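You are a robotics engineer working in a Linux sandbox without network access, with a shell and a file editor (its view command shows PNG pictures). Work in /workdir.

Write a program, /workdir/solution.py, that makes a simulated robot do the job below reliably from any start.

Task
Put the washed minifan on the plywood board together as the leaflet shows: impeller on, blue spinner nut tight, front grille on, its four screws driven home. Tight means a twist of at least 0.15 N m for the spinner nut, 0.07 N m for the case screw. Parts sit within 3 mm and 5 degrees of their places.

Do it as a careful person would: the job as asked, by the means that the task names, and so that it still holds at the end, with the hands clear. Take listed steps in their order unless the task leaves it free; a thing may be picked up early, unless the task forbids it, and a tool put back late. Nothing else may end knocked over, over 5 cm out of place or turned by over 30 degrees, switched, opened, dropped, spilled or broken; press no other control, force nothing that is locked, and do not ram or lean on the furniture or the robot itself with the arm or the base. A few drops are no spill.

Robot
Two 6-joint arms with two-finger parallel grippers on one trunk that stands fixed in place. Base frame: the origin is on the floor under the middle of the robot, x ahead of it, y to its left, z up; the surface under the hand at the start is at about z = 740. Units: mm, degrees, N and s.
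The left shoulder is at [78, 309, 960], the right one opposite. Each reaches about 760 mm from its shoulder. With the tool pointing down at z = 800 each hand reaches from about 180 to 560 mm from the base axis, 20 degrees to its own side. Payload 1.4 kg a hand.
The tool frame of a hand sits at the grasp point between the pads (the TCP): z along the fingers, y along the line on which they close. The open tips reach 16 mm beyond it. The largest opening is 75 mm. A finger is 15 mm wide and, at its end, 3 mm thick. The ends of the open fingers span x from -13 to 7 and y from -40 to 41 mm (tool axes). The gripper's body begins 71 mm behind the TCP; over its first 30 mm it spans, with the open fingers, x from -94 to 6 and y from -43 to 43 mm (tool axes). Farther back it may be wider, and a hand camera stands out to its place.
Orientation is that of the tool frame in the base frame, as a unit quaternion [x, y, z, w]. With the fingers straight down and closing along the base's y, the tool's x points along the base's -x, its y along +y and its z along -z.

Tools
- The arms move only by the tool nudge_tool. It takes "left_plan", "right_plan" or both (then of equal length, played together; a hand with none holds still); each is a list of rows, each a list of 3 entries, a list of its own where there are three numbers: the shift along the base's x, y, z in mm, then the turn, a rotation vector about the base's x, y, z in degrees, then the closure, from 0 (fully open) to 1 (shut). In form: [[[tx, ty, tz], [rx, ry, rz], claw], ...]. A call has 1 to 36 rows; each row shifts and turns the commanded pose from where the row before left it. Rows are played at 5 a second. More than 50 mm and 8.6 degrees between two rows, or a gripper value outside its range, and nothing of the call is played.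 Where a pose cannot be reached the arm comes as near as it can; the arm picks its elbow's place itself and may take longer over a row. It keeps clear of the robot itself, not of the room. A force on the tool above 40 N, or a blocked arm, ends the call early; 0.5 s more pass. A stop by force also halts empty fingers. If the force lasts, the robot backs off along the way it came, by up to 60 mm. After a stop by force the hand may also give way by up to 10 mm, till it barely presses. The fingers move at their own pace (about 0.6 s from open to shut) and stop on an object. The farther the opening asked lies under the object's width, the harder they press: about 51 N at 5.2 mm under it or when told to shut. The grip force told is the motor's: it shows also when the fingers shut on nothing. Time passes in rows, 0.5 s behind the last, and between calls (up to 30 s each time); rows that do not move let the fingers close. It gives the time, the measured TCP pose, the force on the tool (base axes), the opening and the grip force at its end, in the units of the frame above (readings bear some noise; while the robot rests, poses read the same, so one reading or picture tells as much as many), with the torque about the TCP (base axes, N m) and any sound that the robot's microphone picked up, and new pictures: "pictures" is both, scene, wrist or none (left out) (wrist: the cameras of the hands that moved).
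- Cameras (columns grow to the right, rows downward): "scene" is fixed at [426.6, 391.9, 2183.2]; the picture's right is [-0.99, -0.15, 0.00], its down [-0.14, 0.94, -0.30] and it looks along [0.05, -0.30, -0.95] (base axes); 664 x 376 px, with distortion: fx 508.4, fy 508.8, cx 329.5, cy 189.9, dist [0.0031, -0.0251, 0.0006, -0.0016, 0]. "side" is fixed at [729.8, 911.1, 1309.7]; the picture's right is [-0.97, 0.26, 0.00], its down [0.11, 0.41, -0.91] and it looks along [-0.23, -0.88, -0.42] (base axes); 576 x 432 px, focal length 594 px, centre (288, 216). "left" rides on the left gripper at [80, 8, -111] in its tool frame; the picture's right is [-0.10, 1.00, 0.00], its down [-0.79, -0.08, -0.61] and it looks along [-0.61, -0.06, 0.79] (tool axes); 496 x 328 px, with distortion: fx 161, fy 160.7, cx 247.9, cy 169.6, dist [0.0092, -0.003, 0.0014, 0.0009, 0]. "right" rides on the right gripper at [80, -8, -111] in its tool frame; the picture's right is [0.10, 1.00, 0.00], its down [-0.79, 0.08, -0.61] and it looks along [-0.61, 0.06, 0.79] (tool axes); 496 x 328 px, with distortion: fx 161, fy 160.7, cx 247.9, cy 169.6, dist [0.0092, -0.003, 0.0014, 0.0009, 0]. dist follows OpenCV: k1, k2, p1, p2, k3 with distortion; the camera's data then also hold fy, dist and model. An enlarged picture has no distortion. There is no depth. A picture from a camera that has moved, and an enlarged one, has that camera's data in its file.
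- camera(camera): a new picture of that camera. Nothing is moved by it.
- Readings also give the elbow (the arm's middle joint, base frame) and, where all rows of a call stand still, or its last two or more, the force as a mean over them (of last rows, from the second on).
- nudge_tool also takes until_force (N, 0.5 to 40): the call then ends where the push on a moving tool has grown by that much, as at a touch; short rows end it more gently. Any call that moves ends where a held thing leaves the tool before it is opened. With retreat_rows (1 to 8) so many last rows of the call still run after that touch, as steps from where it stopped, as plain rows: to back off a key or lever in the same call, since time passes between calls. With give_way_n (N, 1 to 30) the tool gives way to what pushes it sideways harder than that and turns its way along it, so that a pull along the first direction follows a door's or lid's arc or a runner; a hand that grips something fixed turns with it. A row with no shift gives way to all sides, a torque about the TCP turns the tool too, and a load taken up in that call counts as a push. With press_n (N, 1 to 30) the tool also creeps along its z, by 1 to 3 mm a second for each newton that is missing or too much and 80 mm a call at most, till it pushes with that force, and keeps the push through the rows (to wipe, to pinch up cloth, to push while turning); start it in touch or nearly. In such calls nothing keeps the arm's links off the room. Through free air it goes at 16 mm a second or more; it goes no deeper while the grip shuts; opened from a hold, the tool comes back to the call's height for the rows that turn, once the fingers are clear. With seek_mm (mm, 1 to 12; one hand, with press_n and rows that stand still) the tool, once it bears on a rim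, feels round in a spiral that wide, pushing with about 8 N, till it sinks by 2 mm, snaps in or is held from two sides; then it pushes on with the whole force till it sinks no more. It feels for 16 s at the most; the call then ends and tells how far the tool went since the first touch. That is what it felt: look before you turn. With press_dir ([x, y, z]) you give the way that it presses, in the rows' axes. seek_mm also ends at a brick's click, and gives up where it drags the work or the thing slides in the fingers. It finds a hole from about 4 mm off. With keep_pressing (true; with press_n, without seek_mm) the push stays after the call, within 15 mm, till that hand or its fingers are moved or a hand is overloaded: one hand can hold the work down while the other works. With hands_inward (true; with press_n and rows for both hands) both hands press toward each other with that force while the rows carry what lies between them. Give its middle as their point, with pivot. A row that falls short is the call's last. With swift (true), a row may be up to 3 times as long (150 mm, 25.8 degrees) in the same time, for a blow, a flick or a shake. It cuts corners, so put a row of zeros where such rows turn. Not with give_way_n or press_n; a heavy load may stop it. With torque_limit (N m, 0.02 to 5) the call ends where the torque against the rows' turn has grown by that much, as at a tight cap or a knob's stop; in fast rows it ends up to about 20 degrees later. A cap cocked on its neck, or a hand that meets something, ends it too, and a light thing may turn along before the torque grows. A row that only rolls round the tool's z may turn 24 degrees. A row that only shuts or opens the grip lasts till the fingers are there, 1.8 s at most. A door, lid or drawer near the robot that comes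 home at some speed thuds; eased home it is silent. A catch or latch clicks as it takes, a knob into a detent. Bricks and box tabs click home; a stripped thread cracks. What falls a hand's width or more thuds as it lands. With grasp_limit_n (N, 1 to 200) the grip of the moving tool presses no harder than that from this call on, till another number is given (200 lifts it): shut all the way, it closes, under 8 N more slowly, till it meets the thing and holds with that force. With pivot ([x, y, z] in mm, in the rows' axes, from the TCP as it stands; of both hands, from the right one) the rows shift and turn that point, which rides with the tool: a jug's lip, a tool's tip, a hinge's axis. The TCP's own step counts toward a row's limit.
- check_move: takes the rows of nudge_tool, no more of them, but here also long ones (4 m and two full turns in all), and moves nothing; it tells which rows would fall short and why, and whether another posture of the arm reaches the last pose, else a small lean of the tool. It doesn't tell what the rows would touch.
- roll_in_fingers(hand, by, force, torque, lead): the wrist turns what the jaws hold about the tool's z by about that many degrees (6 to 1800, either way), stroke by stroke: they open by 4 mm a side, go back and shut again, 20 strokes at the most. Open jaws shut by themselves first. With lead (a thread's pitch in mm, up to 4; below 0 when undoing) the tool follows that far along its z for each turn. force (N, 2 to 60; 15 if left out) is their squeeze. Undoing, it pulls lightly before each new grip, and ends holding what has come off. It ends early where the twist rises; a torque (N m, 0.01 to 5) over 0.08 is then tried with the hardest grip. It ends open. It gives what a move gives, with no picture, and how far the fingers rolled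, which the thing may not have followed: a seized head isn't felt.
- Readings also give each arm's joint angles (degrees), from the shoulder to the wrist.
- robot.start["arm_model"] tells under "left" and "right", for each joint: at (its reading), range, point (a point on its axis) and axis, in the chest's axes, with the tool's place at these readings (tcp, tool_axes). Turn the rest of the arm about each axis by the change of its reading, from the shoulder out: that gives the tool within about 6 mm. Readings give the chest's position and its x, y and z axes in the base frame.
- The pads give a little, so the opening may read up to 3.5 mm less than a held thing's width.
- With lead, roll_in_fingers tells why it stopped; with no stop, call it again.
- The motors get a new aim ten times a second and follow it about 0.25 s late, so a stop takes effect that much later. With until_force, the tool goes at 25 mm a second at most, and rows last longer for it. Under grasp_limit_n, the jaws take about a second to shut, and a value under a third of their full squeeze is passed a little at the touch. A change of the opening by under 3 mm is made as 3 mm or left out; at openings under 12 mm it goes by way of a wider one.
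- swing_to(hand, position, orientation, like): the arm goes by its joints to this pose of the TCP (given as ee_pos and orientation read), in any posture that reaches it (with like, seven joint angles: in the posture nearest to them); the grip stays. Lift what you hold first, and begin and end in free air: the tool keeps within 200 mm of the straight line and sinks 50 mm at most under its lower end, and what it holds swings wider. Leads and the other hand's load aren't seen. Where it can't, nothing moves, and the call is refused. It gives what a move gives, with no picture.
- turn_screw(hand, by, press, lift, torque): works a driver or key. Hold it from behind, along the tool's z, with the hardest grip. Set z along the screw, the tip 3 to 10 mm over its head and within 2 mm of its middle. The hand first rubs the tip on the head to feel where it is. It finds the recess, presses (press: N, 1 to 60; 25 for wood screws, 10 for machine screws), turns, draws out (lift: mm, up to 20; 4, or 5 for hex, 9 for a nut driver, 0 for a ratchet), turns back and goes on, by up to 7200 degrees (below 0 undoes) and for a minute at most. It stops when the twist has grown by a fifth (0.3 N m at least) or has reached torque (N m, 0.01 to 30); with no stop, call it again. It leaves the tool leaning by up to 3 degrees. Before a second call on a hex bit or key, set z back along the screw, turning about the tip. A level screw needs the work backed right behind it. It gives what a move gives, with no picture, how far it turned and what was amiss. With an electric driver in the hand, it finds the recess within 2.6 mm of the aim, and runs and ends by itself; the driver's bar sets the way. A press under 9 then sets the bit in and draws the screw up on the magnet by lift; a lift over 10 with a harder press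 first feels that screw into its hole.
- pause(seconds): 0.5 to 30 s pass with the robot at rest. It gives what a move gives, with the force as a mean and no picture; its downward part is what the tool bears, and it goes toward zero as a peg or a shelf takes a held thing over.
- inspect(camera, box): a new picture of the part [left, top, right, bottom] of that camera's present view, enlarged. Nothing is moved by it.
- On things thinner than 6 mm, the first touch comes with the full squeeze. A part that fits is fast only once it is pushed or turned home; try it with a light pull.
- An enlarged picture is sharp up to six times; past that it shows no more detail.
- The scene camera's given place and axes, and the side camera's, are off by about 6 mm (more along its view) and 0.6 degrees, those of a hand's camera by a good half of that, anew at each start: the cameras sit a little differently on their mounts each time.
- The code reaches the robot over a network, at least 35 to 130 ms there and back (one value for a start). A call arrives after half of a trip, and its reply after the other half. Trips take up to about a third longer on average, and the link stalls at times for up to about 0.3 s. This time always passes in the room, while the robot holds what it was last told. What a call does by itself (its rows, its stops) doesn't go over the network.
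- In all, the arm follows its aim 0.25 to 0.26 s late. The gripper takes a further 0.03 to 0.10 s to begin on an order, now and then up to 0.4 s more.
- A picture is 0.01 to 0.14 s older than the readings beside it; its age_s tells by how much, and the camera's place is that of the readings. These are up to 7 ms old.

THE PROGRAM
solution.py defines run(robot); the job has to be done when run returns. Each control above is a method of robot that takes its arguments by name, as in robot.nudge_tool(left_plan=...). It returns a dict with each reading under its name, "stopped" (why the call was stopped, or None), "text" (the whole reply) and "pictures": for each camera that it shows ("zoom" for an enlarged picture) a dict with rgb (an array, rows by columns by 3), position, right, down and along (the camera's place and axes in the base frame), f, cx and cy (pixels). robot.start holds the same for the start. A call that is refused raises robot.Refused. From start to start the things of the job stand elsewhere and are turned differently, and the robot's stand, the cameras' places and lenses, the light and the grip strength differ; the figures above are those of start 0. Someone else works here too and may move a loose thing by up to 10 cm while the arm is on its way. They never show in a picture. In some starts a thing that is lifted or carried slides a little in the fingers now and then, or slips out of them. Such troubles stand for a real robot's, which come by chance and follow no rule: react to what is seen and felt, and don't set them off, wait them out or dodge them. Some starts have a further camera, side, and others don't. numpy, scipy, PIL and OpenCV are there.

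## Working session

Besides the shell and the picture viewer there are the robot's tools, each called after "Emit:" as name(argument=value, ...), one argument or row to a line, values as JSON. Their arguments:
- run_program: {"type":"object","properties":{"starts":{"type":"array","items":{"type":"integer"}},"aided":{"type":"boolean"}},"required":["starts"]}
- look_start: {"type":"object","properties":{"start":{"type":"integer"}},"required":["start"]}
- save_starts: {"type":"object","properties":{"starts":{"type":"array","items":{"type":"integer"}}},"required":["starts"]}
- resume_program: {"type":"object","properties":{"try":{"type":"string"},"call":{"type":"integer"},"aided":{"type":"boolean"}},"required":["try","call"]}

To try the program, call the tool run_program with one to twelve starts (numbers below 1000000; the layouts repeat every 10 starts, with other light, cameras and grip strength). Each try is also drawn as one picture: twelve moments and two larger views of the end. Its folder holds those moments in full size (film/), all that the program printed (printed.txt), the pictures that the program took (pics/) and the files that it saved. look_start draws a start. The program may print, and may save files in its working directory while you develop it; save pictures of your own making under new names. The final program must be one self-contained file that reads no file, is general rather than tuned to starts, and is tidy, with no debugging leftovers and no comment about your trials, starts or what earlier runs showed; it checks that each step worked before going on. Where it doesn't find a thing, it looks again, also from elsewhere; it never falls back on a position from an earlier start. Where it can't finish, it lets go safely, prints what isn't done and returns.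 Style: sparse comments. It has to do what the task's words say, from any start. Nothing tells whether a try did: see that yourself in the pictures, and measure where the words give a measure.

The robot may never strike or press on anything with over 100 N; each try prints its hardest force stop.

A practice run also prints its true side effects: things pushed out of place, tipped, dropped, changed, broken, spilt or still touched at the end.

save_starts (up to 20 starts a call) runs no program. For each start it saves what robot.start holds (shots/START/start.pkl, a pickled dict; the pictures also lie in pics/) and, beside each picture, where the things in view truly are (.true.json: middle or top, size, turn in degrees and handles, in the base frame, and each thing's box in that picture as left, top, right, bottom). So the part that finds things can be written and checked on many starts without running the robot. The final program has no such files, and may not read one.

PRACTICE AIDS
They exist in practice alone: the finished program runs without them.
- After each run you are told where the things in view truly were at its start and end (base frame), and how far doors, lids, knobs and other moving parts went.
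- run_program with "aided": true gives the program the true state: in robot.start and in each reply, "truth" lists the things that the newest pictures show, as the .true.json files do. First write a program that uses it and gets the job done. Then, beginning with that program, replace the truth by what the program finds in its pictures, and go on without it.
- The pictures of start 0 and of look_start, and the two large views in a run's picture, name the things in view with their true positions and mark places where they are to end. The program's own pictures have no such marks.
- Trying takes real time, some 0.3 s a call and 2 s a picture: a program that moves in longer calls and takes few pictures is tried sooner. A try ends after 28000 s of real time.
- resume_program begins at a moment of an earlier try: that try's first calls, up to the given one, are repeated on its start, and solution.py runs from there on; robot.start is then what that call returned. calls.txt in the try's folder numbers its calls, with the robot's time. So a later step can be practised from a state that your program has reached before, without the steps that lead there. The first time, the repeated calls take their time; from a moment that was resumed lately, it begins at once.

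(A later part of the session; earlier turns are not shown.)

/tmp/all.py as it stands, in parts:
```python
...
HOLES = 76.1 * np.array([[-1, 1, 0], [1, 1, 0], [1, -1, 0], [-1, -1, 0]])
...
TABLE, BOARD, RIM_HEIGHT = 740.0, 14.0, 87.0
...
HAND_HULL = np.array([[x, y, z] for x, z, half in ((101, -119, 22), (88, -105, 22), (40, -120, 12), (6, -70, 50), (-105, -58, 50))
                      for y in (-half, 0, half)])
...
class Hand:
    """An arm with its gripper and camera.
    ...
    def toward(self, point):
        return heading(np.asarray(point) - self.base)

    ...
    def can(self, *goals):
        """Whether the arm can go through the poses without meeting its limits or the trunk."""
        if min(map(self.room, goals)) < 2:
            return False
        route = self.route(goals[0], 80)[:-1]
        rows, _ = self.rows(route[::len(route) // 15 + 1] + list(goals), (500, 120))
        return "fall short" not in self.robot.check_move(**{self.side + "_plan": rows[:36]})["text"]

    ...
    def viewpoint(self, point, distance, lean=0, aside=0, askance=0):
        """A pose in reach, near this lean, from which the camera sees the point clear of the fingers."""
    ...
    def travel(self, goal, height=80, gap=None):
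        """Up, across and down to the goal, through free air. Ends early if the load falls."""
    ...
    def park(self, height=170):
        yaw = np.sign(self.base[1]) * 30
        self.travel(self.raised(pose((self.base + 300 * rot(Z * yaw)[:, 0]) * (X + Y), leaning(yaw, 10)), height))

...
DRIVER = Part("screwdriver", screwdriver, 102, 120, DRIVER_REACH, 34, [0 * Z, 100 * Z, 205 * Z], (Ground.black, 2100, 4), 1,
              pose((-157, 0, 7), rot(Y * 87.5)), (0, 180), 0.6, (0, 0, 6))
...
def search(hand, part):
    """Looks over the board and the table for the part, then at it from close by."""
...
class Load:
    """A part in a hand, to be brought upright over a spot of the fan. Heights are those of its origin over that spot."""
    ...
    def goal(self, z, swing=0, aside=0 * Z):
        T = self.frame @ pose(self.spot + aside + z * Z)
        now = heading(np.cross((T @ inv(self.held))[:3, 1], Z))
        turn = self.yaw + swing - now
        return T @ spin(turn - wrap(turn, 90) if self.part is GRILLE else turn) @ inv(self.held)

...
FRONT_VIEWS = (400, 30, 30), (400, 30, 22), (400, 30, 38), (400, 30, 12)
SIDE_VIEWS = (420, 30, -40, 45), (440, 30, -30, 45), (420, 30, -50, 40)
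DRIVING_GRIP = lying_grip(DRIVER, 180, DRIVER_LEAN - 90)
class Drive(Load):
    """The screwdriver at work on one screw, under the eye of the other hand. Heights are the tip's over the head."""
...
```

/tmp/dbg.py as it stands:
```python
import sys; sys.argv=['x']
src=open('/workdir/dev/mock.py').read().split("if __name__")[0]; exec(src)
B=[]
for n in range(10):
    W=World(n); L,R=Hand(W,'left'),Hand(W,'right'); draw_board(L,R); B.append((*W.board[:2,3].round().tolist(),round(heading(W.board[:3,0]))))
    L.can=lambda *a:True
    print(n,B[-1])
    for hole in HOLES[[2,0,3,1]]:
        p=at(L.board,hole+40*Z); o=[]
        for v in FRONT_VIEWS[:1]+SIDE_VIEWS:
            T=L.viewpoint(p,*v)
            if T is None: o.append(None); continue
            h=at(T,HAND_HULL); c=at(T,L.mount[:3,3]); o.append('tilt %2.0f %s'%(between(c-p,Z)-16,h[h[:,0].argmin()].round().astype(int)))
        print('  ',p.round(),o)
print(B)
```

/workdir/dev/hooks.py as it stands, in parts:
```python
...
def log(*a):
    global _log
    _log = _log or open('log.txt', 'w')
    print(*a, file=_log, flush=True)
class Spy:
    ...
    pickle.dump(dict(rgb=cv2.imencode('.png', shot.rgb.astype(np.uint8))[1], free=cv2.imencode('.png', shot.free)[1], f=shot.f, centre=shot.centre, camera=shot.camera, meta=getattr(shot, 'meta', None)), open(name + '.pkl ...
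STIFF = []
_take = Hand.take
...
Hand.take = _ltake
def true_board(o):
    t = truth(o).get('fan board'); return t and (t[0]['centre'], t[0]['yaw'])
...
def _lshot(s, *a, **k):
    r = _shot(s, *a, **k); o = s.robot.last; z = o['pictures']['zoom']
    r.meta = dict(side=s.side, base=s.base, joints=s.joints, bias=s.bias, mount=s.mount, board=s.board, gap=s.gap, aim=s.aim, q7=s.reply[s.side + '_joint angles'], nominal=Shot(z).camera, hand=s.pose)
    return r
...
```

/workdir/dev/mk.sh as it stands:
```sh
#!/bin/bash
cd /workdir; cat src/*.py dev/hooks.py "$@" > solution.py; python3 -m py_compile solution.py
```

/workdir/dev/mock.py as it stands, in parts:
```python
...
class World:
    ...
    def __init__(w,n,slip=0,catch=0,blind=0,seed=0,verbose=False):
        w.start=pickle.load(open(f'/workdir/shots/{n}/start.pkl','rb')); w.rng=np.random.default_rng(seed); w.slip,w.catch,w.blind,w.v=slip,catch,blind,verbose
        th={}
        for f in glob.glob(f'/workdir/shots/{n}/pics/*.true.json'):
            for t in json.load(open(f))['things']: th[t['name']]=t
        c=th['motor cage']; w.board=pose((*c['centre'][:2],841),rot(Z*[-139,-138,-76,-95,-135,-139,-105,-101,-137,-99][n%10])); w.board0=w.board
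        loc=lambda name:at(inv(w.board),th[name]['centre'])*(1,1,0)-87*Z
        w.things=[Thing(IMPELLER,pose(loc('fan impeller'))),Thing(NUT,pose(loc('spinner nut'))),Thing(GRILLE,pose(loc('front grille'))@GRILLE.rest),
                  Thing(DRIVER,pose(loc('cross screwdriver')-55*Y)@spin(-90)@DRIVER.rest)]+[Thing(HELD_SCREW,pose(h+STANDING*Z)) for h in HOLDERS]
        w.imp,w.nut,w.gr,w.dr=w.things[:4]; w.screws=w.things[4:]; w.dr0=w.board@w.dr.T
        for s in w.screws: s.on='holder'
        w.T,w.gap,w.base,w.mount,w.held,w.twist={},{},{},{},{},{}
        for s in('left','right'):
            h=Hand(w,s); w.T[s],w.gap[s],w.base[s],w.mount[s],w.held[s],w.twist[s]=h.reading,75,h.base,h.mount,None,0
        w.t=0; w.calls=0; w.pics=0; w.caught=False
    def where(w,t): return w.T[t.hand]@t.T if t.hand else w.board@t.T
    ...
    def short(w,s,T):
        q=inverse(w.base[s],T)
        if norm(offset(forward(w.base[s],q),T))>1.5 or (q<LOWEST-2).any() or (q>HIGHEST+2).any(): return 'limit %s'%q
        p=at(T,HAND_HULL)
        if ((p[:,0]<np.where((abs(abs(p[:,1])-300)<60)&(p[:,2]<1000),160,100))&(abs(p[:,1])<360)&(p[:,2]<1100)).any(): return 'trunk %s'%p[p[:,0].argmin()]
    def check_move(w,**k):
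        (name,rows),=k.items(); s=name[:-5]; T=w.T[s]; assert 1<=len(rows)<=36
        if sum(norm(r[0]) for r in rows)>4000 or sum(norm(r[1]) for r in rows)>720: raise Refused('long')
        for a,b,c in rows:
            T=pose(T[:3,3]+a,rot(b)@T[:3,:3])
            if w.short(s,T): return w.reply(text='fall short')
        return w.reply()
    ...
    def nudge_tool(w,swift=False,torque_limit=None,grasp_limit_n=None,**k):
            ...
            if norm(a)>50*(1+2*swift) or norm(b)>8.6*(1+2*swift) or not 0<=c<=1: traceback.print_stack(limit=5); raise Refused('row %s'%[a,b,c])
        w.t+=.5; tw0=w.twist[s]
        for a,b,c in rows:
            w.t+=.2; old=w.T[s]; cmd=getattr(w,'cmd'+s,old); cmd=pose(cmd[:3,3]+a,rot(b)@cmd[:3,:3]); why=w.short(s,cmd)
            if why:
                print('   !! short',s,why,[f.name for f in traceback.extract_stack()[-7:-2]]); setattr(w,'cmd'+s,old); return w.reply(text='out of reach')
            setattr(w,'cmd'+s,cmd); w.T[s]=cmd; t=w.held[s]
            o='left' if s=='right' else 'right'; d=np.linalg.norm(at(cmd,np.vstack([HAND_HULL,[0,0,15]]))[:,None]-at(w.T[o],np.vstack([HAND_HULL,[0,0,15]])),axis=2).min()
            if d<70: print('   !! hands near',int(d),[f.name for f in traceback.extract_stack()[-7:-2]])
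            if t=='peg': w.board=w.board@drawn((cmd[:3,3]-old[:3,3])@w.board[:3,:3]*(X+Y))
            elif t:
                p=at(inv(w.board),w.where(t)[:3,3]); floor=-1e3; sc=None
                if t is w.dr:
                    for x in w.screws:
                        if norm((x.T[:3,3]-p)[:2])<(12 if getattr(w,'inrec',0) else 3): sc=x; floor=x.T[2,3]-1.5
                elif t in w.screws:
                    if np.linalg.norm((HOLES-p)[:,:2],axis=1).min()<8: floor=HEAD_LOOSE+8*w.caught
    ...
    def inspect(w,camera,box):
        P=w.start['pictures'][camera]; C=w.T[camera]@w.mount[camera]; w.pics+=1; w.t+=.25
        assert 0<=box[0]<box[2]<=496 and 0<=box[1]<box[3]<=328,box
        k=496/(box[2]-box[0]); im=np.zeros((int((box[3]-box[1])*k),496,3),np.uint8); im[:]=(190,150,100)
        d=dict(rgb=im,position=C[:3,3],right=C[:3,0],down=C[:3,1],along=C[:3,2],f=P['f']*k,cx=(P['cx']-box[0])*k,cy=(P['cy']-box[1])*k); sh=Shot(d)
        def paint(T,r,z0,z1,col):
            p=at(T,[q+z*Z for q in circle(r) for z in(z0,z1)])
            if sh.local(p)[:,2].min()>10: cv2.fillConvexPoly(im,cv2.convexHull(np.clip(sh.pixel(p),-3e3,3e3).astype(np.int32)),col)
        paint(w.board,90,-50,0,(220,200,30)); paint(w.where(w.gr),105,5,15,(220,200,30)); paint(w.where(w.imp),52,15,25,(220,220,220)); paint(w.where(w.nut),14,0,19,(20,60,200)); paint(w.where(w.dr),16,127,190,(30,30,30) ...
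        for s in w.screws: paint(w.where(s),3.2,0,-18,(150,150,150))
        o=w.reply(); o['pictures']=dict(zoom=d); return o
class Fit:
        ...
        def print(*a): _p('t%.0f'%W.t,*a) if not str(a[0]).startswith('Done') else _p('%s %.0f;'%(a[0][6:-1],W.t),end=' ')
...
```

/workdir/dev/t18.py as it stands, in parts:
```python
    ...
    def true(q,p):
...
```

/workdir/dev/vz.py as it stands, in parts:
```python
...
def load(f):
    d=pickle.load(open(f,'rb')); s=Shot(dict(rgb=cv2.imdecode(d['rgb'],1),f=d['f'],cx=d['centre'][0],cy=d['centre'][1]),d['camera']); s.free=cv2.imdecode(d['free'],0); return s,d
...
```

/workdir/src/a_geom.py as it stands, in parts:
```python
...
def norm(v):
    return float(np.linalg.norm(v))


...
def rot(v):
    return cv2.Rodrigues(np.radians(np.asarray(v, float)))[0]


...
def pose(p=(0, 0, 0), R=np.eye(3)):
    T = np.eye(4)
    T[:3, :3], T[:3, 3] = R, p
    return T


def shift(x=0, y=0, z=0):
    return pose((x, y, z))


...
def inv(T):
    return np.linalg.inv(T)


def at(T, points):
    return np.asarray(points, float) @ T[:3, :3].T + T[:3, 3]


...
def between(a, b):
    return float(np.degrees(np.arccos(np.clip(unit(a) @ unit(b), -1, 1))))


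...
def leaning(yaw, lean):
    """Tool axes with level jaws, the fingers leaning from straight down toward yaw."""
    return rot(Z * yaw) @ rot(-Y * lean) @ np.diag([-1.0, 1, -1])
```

```bash
cd /workdir; python3 - <<'E'
import json,glob
for n in range(20):
    th={}
    for f in glob.glob(f'/workdir/shots/{n}/pics/*.true.json'):
        for t in json.load(open(f))['things']: th[t['name']]=t
    print(n,[(k[:9],v['centre'][:2],v['yaw']) for k,v in th.items() if k in('motor cage','fan board','cross screwdriver')],[k for k in('fan impeller','front grille','spinner nut') if k not in th],[(k,v['centre'],v['size']) for k,v in th.items() if k not in('motor cage','fan board','cross screwdriver','fan impeller','front grille','spinner nut','case screw')] if n<10 else '')
E
```

```text
0 [('cross scr', [353.0, -263.0], -49.0), ('motor cag', [606.0, -58.0], -139.0), ('fan board', [600.0, -51.0], -139.0)] [] [('perfume box', [140.0, -479.0, 758.0], [85.0, 36.0, 36.0]), ('hair oil box', [196.0, -543.0, 757.0], [90.0, 34.0, 34.0])]
1 [('cross scr', [355.0, -243.0], -48.0), ('motor cag', [603.0, -33.0], -138.0), ('fan board', [598.0, -26.0], -138.0)] [] [('perfume box', [146.0, -462.0, 758.0], [85.0, 36.0, 36.0])]
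2 [('cross scr', [615.0, -238.0], 14.0), ('motor cag', [547.0, 80.0], -76.0), ('fan board', [539.0, 78.0], -76.0)] [] []
3 [('cross scr', [570.0, -214.0], -5.0)] [] [('perfume box', [566.0, -517.0, 758.0], [85.0, 36.0, 36.0])]
4 [('cross scr', [390.0, -209.0], -45.0), ('motor cag', [626.0, 16.0], -135.0)] [] [('perfume box', [195.0, -441.0, 758.0], [85.0, 36.0, 36.0]), ('hair oil box', [255.0, -501.0, 757.0], [90.0, 34.0, 34.0])]
5 [('cross scr', [361.0, -268.0], -49.0), ('motor cag', [612.0, -62.0], -139.0), ('fan board', [607.0, -56.0], -139.0)] [] [('perfume box', [149.0, -485.0, 758.0], [85.0, 36.0, 36.0])]
6 [('cross scr', [525.0, -289.0], -15.0), ('motor cag', [616.0, 23.0], -105.0)] [] []
7 [('cross scr', [518.0, -328.0], -11.0), ('motor cag', [590.0, -11.0], -101.0), ('fan board', [581.0, -10.0], -101.0)] [] []
8 [('cross scr', [359.0, -225.0], -47.0), ('motor cag', [603.0, -11.0], -137.0), ('fan board', [598.0, -4.0], -137.0)] [] [('perfume box', [155.0, -449.0, 758.0], [85.0, 36.0, 36.0])]
9 [('cross scr', [576.0, -307.0], -9.0)] [] [('perfume box', [554.0, -609.0, 758.0], [85.0, 36.0, 36.0])]
10 [('cross scr', [353.0, -263.0], -49.0), ('motor cag', [606.0, -58.0], -139.0), ('fan board', [600.0, -51.0], -139.0)] [] 
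11 [('cross scr', [355.0, -242.0], -48.0), ('motor cag', [603.0, -33.0], -138.0), ('fan board', [598.0, -26.0], -138.0)] [] 
12 [('motor cag', [547.0, 80.0], -76.0), ('fan board', [539.0, 78.0], -76.0), ('cross scr', [615.0, -238.0], 14.0)] [] 
13 [('cross scr', [570.0, -214.0], -5.0)] [] 
14 [('cross scr', [390.0, -209.0], -45.0), ('motor cag', [626.0, 16.0], -135.0), ('fan board', [620.0, 22.0], -135.0)] [] 
15 [('cross scr', [361.0, -268.0], -49.0), ('motor cag', [612.0, -62.0], -139.0), ('fan board', [607.0, -56.0], -139.0)] [] 
16 [('cross scr', [525.0, -289.0], -15.0)] [] 
17 [('cross scr', [518.0, -328.0], -11.0), ('motor cag', [590.0, -11.0], -101.0), ('fan board', [581.0, -10.0], -101.0)] [] 
18 [('cross scr', [359.0, -225.0], -47.0), ('motor cag', [603.0, -11.0], -137.0), ('fan board', [598.0, -4.0], -137.0)] [] 
19 [('cross scr', [576.0, -307.0], -9.0), ('motor cag', [634.0, 13.0], -99.0)] [] 
```

```bash
cd /workdir; python3 - <<'E'
s=open('dev/mock.py').read()
s=s.replace("c=th['motor cage']; w.board=pose((*c['centre'][:2],841),rot(Z*[-139,-138,-76,-95,-135,-139,-105,-101,-137,-99][n%10]));","c=th['cross screwdriver']; w.board=pose((*c['centre'][:2],841),rot(Z*(c['yaw']-90)))@shift(-325,11);")
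open('dev/mock.py','w').write(s)
E
OMP_NUM_THREADS=1 python3 /tmp/dbg.py 2>&1 | uniq | tail -37
```

```text
   [574. -91. 881.] ['tilt 45 [ 204  -74 1065]', 'tilt 50 [ 457  268 1040]', 'tilt 40 [ 403  225 1119]', 'tilt 55 [ 521  298 1004]']
3 (487.0, -45.0, -94)
   [ 406. -116.  881.] ['tilt 35 [  84  -30 1127]', 'tilt 40 [ 372  225 1108]', 'tilt 35 [ 314  208 1152]', 'tilt 45 [ 435  247 1075]']
   [568.  26. 881.] ['tilt 35 [ 236   30 1127]', 'tilt 40 [ 408  330 1108]', 'tilt 35 [ 361  293 1152]', 'tilt 50 [ 457  390 1040]']
   [416.  36. 881.] ['tilt 30 [ 105   41 1155]', 'tilt 30 [ 312  315 1168]', 'tilt 30 [ 259  306 1182]', 'tilt 35 [ 360  356 1139]']
   [ 558. -126.  881.] ['tilt 45 [ 189  -88 1065]', 'tilt 50 [ 462  239 1040]', 'tilt 45 [ 399  218 1085]', 'tilt 55 [ 527  266 1005]']
4 (485.0, -19.0, -133)
   [377. -22. 881.] ['tilt 30 [  71   32 1154]', 'tilt 30 [ 317  271 1168]', 'tilt 30 [ 263  270 1182]', 'tilt 35 [ 371  304 1139]']
   [592. -16. 881.] ['tilt 40 [ 240  -42 1097]', 'tilt 45 [ 440  312 1075]', 'tilt 40 [ 386  279 1119]', 'tilt 55 [ 495  365 1005]']
   [481.  89. 881.] ['tilt 30 [ 172   84 1154]', 'tilt 30 [ 330  346 1168]', 'tilt 30 [ 280  328 1182]', 'tilt 40 [ 366  416 1108]']
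   [ 487. -126.  881.] ['tilt 40 [ 139  -65 1097]', 'tilt 45 [ 420  229 1075]', 'tilt 40 [ 360  210 1119]', 'tilt 50 [ 485  254 1040]']
5 (495.0, -94.0, -135)
   [387. -93. 881.] ['tilt 30 [  86  -15 1154]', 'tilt 35 [ 352  227 1139]', 'tilt 35 [ 294  231 1151]', 'tilt 40 [ 413  252 1107]']
   [603. -94. 881.] ['tilt 45 [ 232  -86 1065]', 'tilt 50 [ 478  262 1040]', 'tilt 45 [ 417  236 1084]', 'tilt 60 [541 303 968]']
   [495.  14. 881.] ['tilt 35 [ 162    3 1126]', 'tilt 35 [ 369  310 1139]', 'tilt 35 [ 312  297 1151]', 'tilt 45 [ 418  370 1074]']
   [ 494. -202.  881.] ['tilt 45 [ 135 -109 1065]', 'tilt 50 [ 454  174 1040]', 'tilt 45 [ 388  162 1084]', 'tilt 60 [524 199 968]']
6 (496.0, -60.0, -107)
   [ 401. -110.  881.] ['tilt 35 [  79  -23 1126]', 'tilt 40 [ 366  232 1107]', 'tilt 35 [ 308  215 1151]', 'tilt 45 [ 430  254 1074]']
   [592. -11. 881.] ['tilt 40 [ 239  -39 1096]', 'tilt 45 [ 437  316 1074]', 'tilt 40 [ 383  283 1119]', 'tilt 55 [ 492  369 1004]']
   [447.  35. 881.] ['tilt 30 [ 136   29 1154]', 'tilt 30 [ 332  311 1168]', 'tilt 30 [ 279  299 1182]', 'tilt 35 [ 378  353 1139]']
   [ 546. -156.  881.] ['tilt 45 [ 179 -101 1065]', 'tilt 50 [ 467  213 1040]', 'tilt 45 [ 403  195 1084]', 'tilt 60 [534 246 968]']
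7 (499.0, -76.0, -104)
   [ 407. -132.  881.] ['tilt 35 [  87  -40 1127]', 'tilt 40 [ 378  210 1108]', 'tilt 35 [ 320  194 1152]', 'tilt 45 [ 443  231 1075]']
   [591. -21. 881.] ['tilt 40 [ 238  -44 1097]', 'tilt 45 [ 441  308 1075]', 'tilt 40 [ 387  275 1119]', 'tilt 55 [ 497  360 1005]']
   [443.  16. 881.] ['tilt 30 [ 133   21 1155]', 'tilt 35 [ 334  318 1139]', 'tilt 30 [ 286  286 1182]', 'tilt 40 [ 386  357 1108]']
   [ 555. -169.  881.] ['tilt 45 [ 188 -112 1065]', 'tilt 50 [ 477  201 1040]', 'tilt 45 [ 413  183 1085]', 'tilt 60 [545 233 968]']
8 (496.0, -33.0, -136)
   [388. -32. 881.] ['tilt 30 [  79   22 1156]', 'tilt 30 [ 325  262 1169]', 'tilt 30 [ 271  261 1183]', 'tilt 35 [ 380  296 1140]']
   [603. -34. 881.] ['tilt 40 [ 247  -54 1097]', 'tilt 45 [ 453  298 1075]', 'tilt 40 [ 398  265 1120]', 'tilt 55 [ 509  350 1004]']
   [497.  75. 881.] ['tilt 30 [ 184   74 1156]', 'tilt 35 [ 337  357 1140]', 'tilt 30 [ 295  317 1183]', 'tilt 40 [ 383  405 1108]']
   [ 495. -140.  881.] ['tilt 40 [ 144  -75 1097]', 'tilt 45 [ 428  218 1075]', 'tilt 40 [ 367  199 1120]', 'tilt 55 [ 495  255 1004]']
9 (517.0, -99.0, -100)
   [ 429. -161.  881.] ['tilt 35 [ 108  -68 1126]', 'tilt 45 [ 401  200 1074]', 'tilt 40 [ 339  188 1118]', 'tilt 50 [ 468  218 1040]']
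   [606. -38. 881.] ['tilt 40 [ 253  -57 1096]', 'tilt 45 [ 459  293 1074]', 'tilt 40 [ 404  260 1118]', 'tilt 55 [ 515  344 1004]']
   [456. -11. 881.] ['tilt 30 [ 145    3 1154]', 'tilt 35 [ 354  295 1139]', 'tilt 30 [ 306  263 1182]', 'tilt 40 [ 408  332 1107]']
   [ 579. -187.  881.] ['tilt 50 [ 198 -129 1032]', 'tilt 55 [ 499  194 1004]', 'tilt 50 [ 432  179 1048]', 'tilt 65 [569 221 930]']
[(495.0, -85.0, -136), (508.0, -62.0, -135), (485.0, -30.0, -79), (487.0, -45.0, -94), (485.0, -19.0, -133), (495.0, -94.0, -135), (496.0, -60.0, -107), (499.0, -76.0, -104), (496.0, -33.0, -136), (517.0, -99.0, -100)]
```

```bash
cd /workdir; python3 - <<'E'
import pickle
print({tuple(round(x) for x in pickle.load(open(f'/workdir/shots/{n}/start.pkl','rb'))['pictures']['scene']['position']):n for n in range(20)})
E
cat > dev/e30.py <<'E'
def run(robot):
    robot=Spy(robot); n=which(robot); L,R=Hand(robot,'left'),Hand(robot,'right')
    if n>=10:
        h=L; h.park()
        for z in ((800,900,1000) if n==10 else (1100,1200,1300)):
            for y in (-100,0,100,200,300,400):
                for lean in (0,30,60):
                    yaw=h.toward((330,y,0)); T=lambda x:pose((x,y,z),leaning(yaw,lean))@pose(-HAND_HULL[1])
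                    rows,_=h.rows([T(x) for x in range(300,-10,-10)],(900,180)); t=robot.check_move(left_plan=rows[:36])['text']
                    log(z,y,lean,t[:60],'...',t[t.find('('):][:110])
        return
    x,y,a=[(495.0, -85.0, -136), (508.0, -62.0, -135), (485.0, -30.0, -79), (487.0, -45.0, -94), (485.0, -19.0, -133), (495.0, -94.0, -135), (496.0, -60.0, -107), (499.0, -76.0, -104), (496.0, -33.0, -136), (517.0, -99.0, -100)][n]
    L.board=R.board=pose((x,y,841),rot(Z*a)); L.park()
    held=inv(DRIVING_GRIP(DRIVER.rest))@DRIVER.rest; R.load=Load(R,DRIVER,held,None)
    H=np.vstack([HAND_HULL,[0,0,15]]); dist=lambda:np.linalg.norm(at(L.pose,H)[:,None]-at(R.pose,H),axis=2).min()
    for hole in HOLES[[2,1]]:
        d=R.load=Drive(R,L,hole); R.travel(d.goal(18,45),-RIM_HEIGHT); p=at(L.board,hole+40*Z)
        log('ARC',hole,R.can(*[d.goal(0,s) for s in range(45,-51,-10)]))
        for views in (FRONT_VIEWS,SIDE_VIEWS):
            Ts=[L.viewpoint(p,*v) for v in views]
            log('VIEWS',[None if T is None else round(between(at(T,L.mount[:3,3])-p,Z)-16) for T in Ts])
            try: L.travel(next(T for T in Ts if T is not None)); log('DIST',dist())
            except Exception as e: log('FAILED',repr(e))
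        log('ARC',hole,R.can(*[d.goal(0,s) for s in range(45,-51,-10)])); L.park()
E
python3 - <<'E'
import pickle
d={tuple(round(x) for x in pickle.load(open(f'/workdir/shots/{n}/start.pkl','rb'))['pictures']['scene']['position']):n for n in range(20)}
s=open('/workdir/dev/hooks.py').read()
a=s.index('STIFF = []'); b=s.index('def true_board')
s=s[:a]+s[b:]
s+='''def which(robot):
    return %r.get(tuple(round(x) for x in robot.start['pictures']['scene']['position']), -1)
'''%d
open('/workdir/dev/hooks.py','w').write(s)
E
dev/mk.sh dev/e30.py
```

```text
{(427, 392, 2183): 0, (-199, 170, 1553): 1, (663, -369, 1670): 2, (495, -937, 1241): 3, (-372, 214, 1212): 4, (483, 953, 1227): 5, (186, 120, 1801): 6, (109, -720, 1111): 7, (-183, 270, 1545): 8, (190, -966, 1233): 9, (894, 807, 1130): 10, (702, 894, 1215): 11, (316, 79, 1820): 12, (515, -924, 1279): 13, (636, 1013, 1180): 14, (-556, -30, 1401): 15, (118, -960, 1170): 16, (244, -753, 1199): 17, (-376, 247, 1176): 18, (355, -676, 1396): 19}
```

Emit:
run_program(
  starts=[0,3,4,9,10,11],
)

```text
start 0: the program ran to its end; ended at 39 s after 27 calls; force stops 0; side effects: none; picture: runs/032_start0/film.png
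truly, at the start (base frame, mm): fan impeller middle [490.0, -245.0, 769.0], turned -139.0 degrees; front grille middle [790.0, 112.0, 773.0], turned -139.0 degrees; spinner nut middle [606.0, 134.0, 763.0], turned -139.0 degrees; case screw middle [386.0, -70.0, 773.0], turned -139.0 degrees; case screw middle [384.0, -138.0, 773.0], turned -139.0 degrees; case screw middle [352.0, -100.0, 773.0], turned -139.0 degrees; cross screwdriver middle [353.0, -263.0, 769.0], turned -49.0 degrees; motor cage middle [606.0, -58.0, 797.0], turned -139.0 degrees; fan board middle [600.0, -51.0, 780.0], turned -139.0 degrees; perfume box middle [140.0, -479.0, 758.0], turned -142.0 degrees; hair oil box middle [196.0, -543.0, 757.0], turned -137.0 degrees
truly, at the end (base frame, mm): fan impeller middle [490.0, -245.0, 769.0], turned -139.0 degrees; front grille middle [790.0, 112.0, 773.0], turned -139.0 degrees; spinner nut middle [606.0, 134.0, 763.0], turned -139.0 degrees; case screw middle [386.0, -70.0, 773.0], turned -139.0 degrees; case screw middle [384.0, -138.0, 773.0], turned -139.0 degrees; case screw middle [352.0, -100.0, 773.0], turned -139.0 degrees; motor cage middle [606.0, -58.0, 797.0], turned -139.0 degrees; cross screwdriver middle [353.0, -263.0, 769.0], turned -49.0 degrees; fan board middle [600.0, -51.0, 780.0], turned -139.0 degrees; fan leaflet middle [780.0, -283.0, 873.0], turned -132.0 degrees

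start 3: the program ran to its end; ended at 41 s after 28 calls; force stops 0; side effects: none; picture: runs/032_start3/film.png
truly, at the start (base frame, mm): fan impeller middle [656.0, -106.0, 769.0], turned -95.0 degrees; front grille middle [625.0, 359.0, 773.0], turned -95.0 degrees; spinner nut middle [477.0, 247.0, 763.0], turned -95.0 degrees; case screw middle [510.0, -57.0, 773.0], turned -95.0 degrees; case screw middle [460.0, -52.0, 773.0], turned -95.0 degrees; case screw middle [506.0, -102.0, 773.0], turned -95.0 degrees; case screw middle [456.0, -97.0, 773.0], turned -95.0 degrees; perfume box middle [566.0, -517.0, 758.0], turned -98.0 degrees; cross screwdriver middle [570.0, -214.0, 769.0], turned -5.0 degrees
truly, at the end (base frame, mm): fan impeller middle [656.0, -106.0, 769.0], turned -95.0 degrees; front grille middle [625.0, 359.0, 773.0], turned -95.0 degrees; spinner nut middle [477.0, 247.0, 763.0], turned -95.0 degrees; case screw middle [510.0, -57.0, 773.0], turned -95.0 degrees; case screw middle [460.0, -52.0, 773.0], turned -95.0 degrees; case screw middle [506.0, -102.0, 773.0], turned -95.0 degrees; case screw middle [456.0, -97.0, 773.0], turned -95.0 degrees; cross screwdriver middle [570.0, -214.0, 769.0], turned -5.0 degrees; motor cage middle [610.0, 109.0, 797.0], turned -95.0 degrees; fan board middle [601.0, 110.0, 780.0], turned -95.0 degrees; fan leaflet middle [884.0, 70.0, 873.0], turned -94.0 degrees

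start 4: the program ran to its end; ended at 38 s after 27 calls; force stops 0; side effects: none; picture: runs/032_start4/film.png
truly, at the start (base frame, mm): fan impeller middle [525.0, -180.0, 769.0], turned -135.0 degrees; front grille middle [796.0, 199.0, 773.0], turned -135.0 degrees; spinner nut middle [618.0, 223.0, 763.0], turned -77.0 degrees; case screw middle [443.0, -50.0, 773.0], turned -135.0 degrees; case screw middle [407.0, -14.0, 773.0], turned -135.0 degrees; case screw middle [411.0, -82.0, 773.0], turned -135.0 degrees; case screw middle [376.0, -46.0, 773.0], turned -135.0 degrees; cross screwdriver middle [390.0, -209.0, 769.0], turned -45.0 degrees; perfume box middle [195.0, -441.0, 758.0], turned -138.0 degrees; motor cage middle [626.0, 16.0, 797.0], turned -135.0 degrees; hair oil box middle [255.0, -501.0, 757.0], turned -133.0 degrees
truly, at the end (base frame, mm): fan impeller middle [525.0, -180.0, 769.0], turned -135.0 degrees; front grille middle [796.0, 199.0, 773.0], turned -135.0 degrees; spinner nut middle [618.0, 223.0, 763.0], turned -77.0 degrees; case screw middle [443.0, -50.0, 773.0], turned -135.0 degrees; case screw middle [407.0, -14.0, 773.0], turned -135.0 degrees; case screw middle [411.0, -82.0, 773.0], turned -135.0 degrees; case screw middle [376.0, -46.0, 773.0], turned -135.0 degrees; cross screwdriver middle [390.0, -209.0, 769.0], turned -45.0 degrees; motor cage middle [626.0, 16.0, 797.0], turned -135.0 degrees; fan board middle [620.0, 22.0, 780.0], turned -135.0 degrees; fan leaflet middle [812.0, -194.0, 873.0], turned -139.0 degrees

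start 9: the program ran to its end; ended at 41 s after 28 calls; force stops 0; side effects: none; picture: runs/032_start9/film.png
truly, at the start (base frame, mm): fan impeller middle [668.0, -205.0, 769.0], turned -99.0 degrees; front grille middle [664.0, 261.0, 773.0], turned -99.0 degrees; spinner nut middle [510.0, 159.0, 763.0], turned -99.0 degrees; case screw middle [525.0, -147.0, 773.0], turned -99.0 degrees; case screw middle [475.0, -139.0, 773.0], turned -99.0 degrees; case screw middle [518.0, -192.0, 773.0], turned -99.0 degrees; case screw middle [468.0, -184.0, 773.0], turned -99.0 degrees; perfume box middle [554.0, -609.0, 758.0], turned -102.0 degrees; cross screwdriver middle [576.0, -307.0, 769.0], turned -9.0 degrees
truly, at the end (base frame, mm): fan impeller middle [668.0, -205.0, 769.0], turned -99.0 degrees; front grille middle [664.0, 261.0, 773.0], turned -99.0 degrees; spinner nut middle [510.0, 159.0, 763.0], turned -99.0 degrees; case screw middle [525.0, -147.0, 773.0], turned -99.0 degrees; case screw middle [475.0, -139.0, 773.0], turned -99.0 degrees; case screw middle [518.0, -192.0, 773.0], turned -99.0 degrees; case screw middle [468.0, -184.0, 773.0], turned -99.0 degrees; cross screwdriver middle [576.0, -307.0, 769.0], turned -9.0 degrees; motor cage middle [634.0, 13.0, 797.0], turned -99.0 degrees; fan board middle [626.0, 14.0, 780.0], turned -99.0 degrees; fan leaflet middle [912.0, -19.0, 873.0], turned -95.0 degrees

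start 10: the program ran to its end; ended at 9 s after 55 calls; force stops 0; side effects: none; picture: runs/032_start10/film.png
truly, at the start (base frame, mm): fan impeller middle [490.0, -245.0, 769.0], turned -139.0 degrees; front grille middle [790.0, 112.0, 773.0], turned -139.0 degrees; spinner nut middle [606.0, 134.0, 763.0], turned -139.0 degrees; case screw middle [418.0, -108.0, 773.0], turned -139.0 degrees; case screw middle [386.0, -70.0, 773.0], turned -139.0 degrees; cross screwdriver middle [353.0, -263.0, 769.0], turned -49.0 degrees; motor cage middle [606.0, -58.0, 797.0], turned -139.0 degrees; fan board middle [600.0, -51.0, 780.0], turned -139.0 degrees; perfume box middle [140.0, -479.0, 758.0], turned -142.0 degrees
truly, at the end (base frame, mm): fan impeller middle [490.0, -245.0, 769.0], turned -139.0 degrees; front grille middle [790.0, 112.0, 773.0], turned -139.0 degrees; spinner nut middle [606.0, 134.0, 763.0], turned -139.0 degrees; case screw middle [418.0, -108.0, 773.0], turned -139.0 degrees; case screw middle [386.0, -70.0, 773.0], turned -139.0 degrees; cross screwdriver middle [353.0, -263.0, 769.0], turned -49.0 degrees; motor cage middle [606.0, -58.0, 797.0], turned -139.0 degrees; fan board middle [600.0, -51.0, 780.0], turned -139.0 degrees; perfume box middle [140.0, -479.0, 758.0], turned -142.0 degrees

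start 11: the program ran to its end; ended at 10 s after 55 calls; force stops 0; side effects: none; picture: runs/032_start11/film.png
truly, at the start (base frame, mm): fan impeller middle [491.0, -222.0, 769.0], turned -138.0 degrees; front grille middle [784.0, 140.0, 773.0], turned -138.0 degrees; spinner nut middle [580.0, 155.0, 763.0], turned 47.0 degrees; case screw middle [417.0, -87.0, 773.0], turned -138.0 degrees; case screw middle [384.0, -49.0, 773.0], turned -138.0 degrees; case screw middle [384.0, -117.0, 773.0], turned -138.0 degrees; case screw middle [350.0, -79.0, 773.0], turned -138.0 degrees; cross screwdriver middle [355.0, -242.0, 769.0], turned -48.0 degrees; motor cage middle [603.0, -33.0, 797.0], turned -138.0 degrees; fan board middle [598.0, -26.0, 780.0], turned -138.0 degrees; perfume box middle [146.0, -462.0, 758.0], turned -141.0 degrees
truly, at the end (base frame, mm): fan impeller middle [491.0, -222.0, 769.0], turned -138.0 degrees; front grille middle [784.0, 140.0, 773.0], turned -138.0 degrees; spinner nut middle [580.0, 155.0, 763.0], turned 47.0 degrees; case screw middle [417.0, -87.0, 773.0], turned -138.0 degrees; case screw middle [384.0, -49.0, 773.0], turned -138.0 degrees; case screw middle [384.0, -117.0, 773.0], turned -138.0 degrees; case screw middle [350.0, -79.0, 773.0], turned -138.0 degrees; cross screwdriver middle [355.0, -242.0, 769.0], turned -48.0 degrees; motor cage middle [603.0, -33.0, 797.0], turned -138.0 degrees; fan board middle [598.0, -26.0, 780.0], turned -138.0 degrees; perfume box middle [146.0, -462.0, 758.0], turned -141.0 degrees
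```

```bash
cd /workdir; for n in 0 3 4 9; do echo == $n; grep -v "^#" runs/032_start$n/log.txt | tr '\n' ';' | cut -c1-700; echo; grep "stopped\|reach" runs/032_start$n/log.txt | cut -c1-300; done; python3 - <<'E'
import re
for n in (10,11):
    o={}
    for l in open(f'/workdir/runs/032_start{n}/log.txt'):
        if l[0]=='#' or not l[0].isdigit(): continue
        a=l.split(); m=re.search(r'rows? (\d+)',l); o.setdefault((a[0],a[2]),[]).append('%4d%s'%(310-10*int(m[1]),'b' if 'body' in l else ' ') if m and 'short' in l else ' ok  ')
    for k,v in o.items(): print(k,*v)
E
sed -n 2,4p runs/032_start10/log.txt
```

```text
== 0
ARC [ 76.1 -76.1   0. ] True;VIEWS [30, 30, 35, 30];DIST 78.32723204158238;VIEWS [35, 30, 40];DIST 198.69268872470784;ARC [ 76.1 -76.1   0. ] True;ARC [76.1 76.1  0. ] True;VIEWS [45, 40, 50, 40];DIST 129.46826694993322;VIEWS [50, 45, 55];DIST 251.93998187481878;ARC [76.1 76.1  0. ] True;

== 3
ARC [ 76.1 -76.1   0. ] True;VIEWS [35, 30, 40, 30];DIST 87.83250813692725;VIEWS [40, 35, 45];DIST 220.47197182151092;ARC [ 76.1 -76.1   0. ] True;ARC [76.1 76.1  0. ] True;VIEWS [45, 40, 55, 40];DIST 132.43727597445564;VIEWS [50, 45, 55];DIST 247.92232090646218;ARC [76.1 76.1  0. ] True;

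== 4
ARC [ 76.1 -76.1   0. ] True;VIEWS [30, 30, 35, 30];DIST 78.24033442286475;VIEWS [30, 30, 35];DIST 175.36574191365432;ARC [ 76.1 -76.1   0. ] True;ARC [76.1 76.1  0. ] True;VIEWS [40, 35, 45, 35];DIST 106.20573014919732;VIEWS [45, 40, 50];DIST 239.8708693840816;ARC [76.1 76.1  0. ] True;

== 9
ARC [ 76.1 -76.1   0. ] True;VIEWS [35, 35, 40, 30];DIST 87.10738242520988;VIEWS [45, 40, 50];DIST 241.23944916628605;ARC [ 76.1 -76.1   0. ] True;ARC [76.1 76.1  0. ] True;VIEWS [50, 45, 60, 40];DIST 150.3001820286939;VIEWS [55, 50, 65];DIST 258.4948430992203;ARC [76.1 76.1  0. ] True;

('800', '0')  300   160b  160b  160b  160b  160b
('800', '30')  300   230   160b  160b  160b  160b
('800', '60')  300   160b  160b  160b  180   170b
('900', '0')  300   300   120b   90b   90b   70b
('900', '30')  300   300    80b   50b  100b   20b
('900', '60')  300   ok    ok    ok    110b  ok  
('1000', '0')  300   300   ok    ok    110b  ok  
('1000', '30')  300   300   ok    ok    100b  ok  
('1000', '60')  300   300   ok    ok    100b  ok  
('1100', '0')  300   300   300   ok     20   ok  
('1100', '30')  300   300   300   ok    ok    ok  
('1100', '60')  300   300   ok     10   ok     10 
('1200', '0')  300   300   300   300   300   300 
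('1200', '30')  300   300   290   300   110   300 
('1200', '60')  300   300   ok     40     0    40 
('1300', '0')  300   300   300   300   300   300 
('1300', '30')  300   300   300   300   300   300 
('1300', '60')  300   300   110   190   220   200 
800 -100 0 left hand would fall short: row 1, 2, 3, 4, 5, 6, 7, 8, 9, 1 ... (row 1: the arm would meet the other arm; short by 64.0 mm and 8.0 degrees; no clear posture reaches the last 
800 -100 30 left hand would fall short: row 1, 2, 3, 4, 5, 6, 7, 8, 9, 1 ... (row 1: the arm would meet the other arm; short by 185.0 mm and 23.0 degrees; no clear posture reaches the las
800 -100 60 left hand would fall short: row 1, 2, 3, 4, 5, 6, 7, 8, 9, 1 ... (row 1: the arm would meet the other arm; short by 140.0 mm and 19.0 degrees; no clear posture reaches the las
```

```bash
cd /workdir; python3 - <<'E'
s=open('dev/mock.py').read()
s=s.replace("((p[:,0]<np.where((abs(abs(p[:,1])-300)<60)&(p[:,2]<1000),160,100))&(abs(p[:,1])<360)&(p[:,2]<1100))","((p[:,0]<np.where(p[:,2]<850,165,110))&(abs(p[:,1])<420)&(p[:,2]<1040))")
s=s.replace("if d<70:","if d<60:")
open('dev/mock.py','w').write(s)
E
cat > /tmp/dbg.py <<'E'
import sys; sys.argv=['x']
src=open('/workdir/dev/mock.py').read().split("if __name__")[0]; exec(src)
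W=World(0); on=[0]
_m=Hand.move
def m(s,*a,**k):
    r=_m(s,*a,**k)
    if on[0]: print(sys._getframe(1).f_code.co_name,s.side,s.pose[:3,3],s.pose[:3,2],getattr(W,'cmd'+s.side)[:3,3],a[-1][:3,3],r); on[0]+=1
    if on[0]>14: raise SystemExit
    return r
Hand.move=m
_r=Drive.aim
def a(s): on[0]=1; return _r(s)
Drive.aim=a
run(W)
E
OMP_NUM_THREADS=1 python3 /tmp/dbg.py 2>&1 | uniq | tail -40
```

```text
Done: board in reach.
Done: impeller on.
Done: spinner nut tight.
Done: grille on.
Done: screws in.
   !! hands near 58 ['aim', 'sight_from', 'look_from', 'travel', 'm']
   !! hands near 48 ['aim', 'sight_from', 'look_from', 'travel', 'm']
   !! hands near 58 ['aim', 'sight_from', 'look_from', 'travel', 'm']
travel left [ 231.2  -36.5 1101.7] [ 0.5 -0.2 -0.9] [ 231.1  -36.5 1101.7] [ 231.2  -36.5 1101.7] None
   !! hands near 47 ['aim', 'sight_from', 'look_from', 'travel', 'm']
   !! hands near 49 ['aim', 'sight_from', 'look_from', 'travel', 'm']
travel left [ 471.   146.8 1099.2] [ 0.4 -0.4 -0.8] [ 471.   146.7 1099.3] [ 471.   146.8 1099.2] None
strokes right [ 386.   -88.1 1019.3] [ 0.2  0.9 -0.4] [ 386.2  -88.4 1019.3] [ 386.   -88.1 1019.3] None
land right [376.5 -99.6 988.1] [ 0.2  0.9 -0.5] [376.7 -99.9 988.1] [376.5 -99.6 988.1] None
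turn right [ 327.4 -111.6  950.2] [ 0.5  0.6 -0.5] [ 327.6 -111.8  950.2] [ 327.4 -111.6  950.2] None
turn right [275.4 -95.9 920.8] [ 0.8  0.3 -0.5] [275.6 -96.  920.7] [275.4 -95.9 920.8] None
   !! short right trunk [ 108.6 -136.9  877.7] ['strokes', 'stroke', '<genexpr>', 'turn', 'm']
turn right [275.4 -95.9 920.8] [ 0.8  0.3 -0.5] [275.6 -96.  920.7] [247.7 -44.5 902.1] out of reach
   !! short right trunk [  95.3 -170.2  862.7] ['run_down', 'strokes', 'draw_tight', 'turn', 'm']
turn right [ 260.1 -113.4  906.7] [ 0.8  0.3 -0.5] [ 260.3 -113.5  906.7] [ 244.8 -130.9  892.7] out of reach
   !! short right trunk [  93.4 -154.6  863.8] ['run_down', 'strokes', 'draw_tight', 'turn', 'm']
turn right [ 260.1 -113.4  906.7] [ 0.8  0.3 -0.5] [ 260.3 -113.5  906.7] [ 228.2 -130.4  884.3] out of reach
   !! short right trunk [  93.7 -156.9  863.7] ['run_down', 'strokes', 'draw_tight', 'turn', 'm']
turn right [ 260.1 -113.4  906.7] [ 0.8  0.3 -0.5] [ 260.3 -113.5  906.7] [ 226.1 -114.   887.1] out of reach
   !! short right trunk [  93.9 -157.6  863.6] ['run_down', 'strokes', 'draw_tight', 'turn', 'm']
turn right [ 260.1 -113.4  906.7] [ 0.8  0.3 -0.5] [ 260.3 -113.5  906.7] [224.3 -97.9 888.4] out of reach
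   !! short right trunk [  93.1 -152.9  863.9] ['run_down', 'strokes', 'draw_tight', 'turn', 'm']
turn right [ 260.1 -113.4  906.7] [ 0.8  0.3 -0.5] [ 260.3 -113.5  906.7] [223.3 -82.3 888.7] out of reach
   !! short right trunk [  93.4 -154.4  863.8] ['run_down', 'strokes', 'draw_tight', 'turn', 'm']
turn right [ 260.1 -113.4  906.7] [ 0.8  0.3 -0.5] [ 260.3 -113.5  906.7] [223.6 -67.4 888.6] out of reach
   !! short right trunk [  93.5 -155.4  863.7] ['run_down', 'strokes', 'draw_tight', 'turn', 'm']
turn right [ 260.1 -113.4  906.7] [ 0.8  0.3 -0.5] [ 260.3 -113.5  906.7] [225.7 -53.1 888.6] out of reach
```

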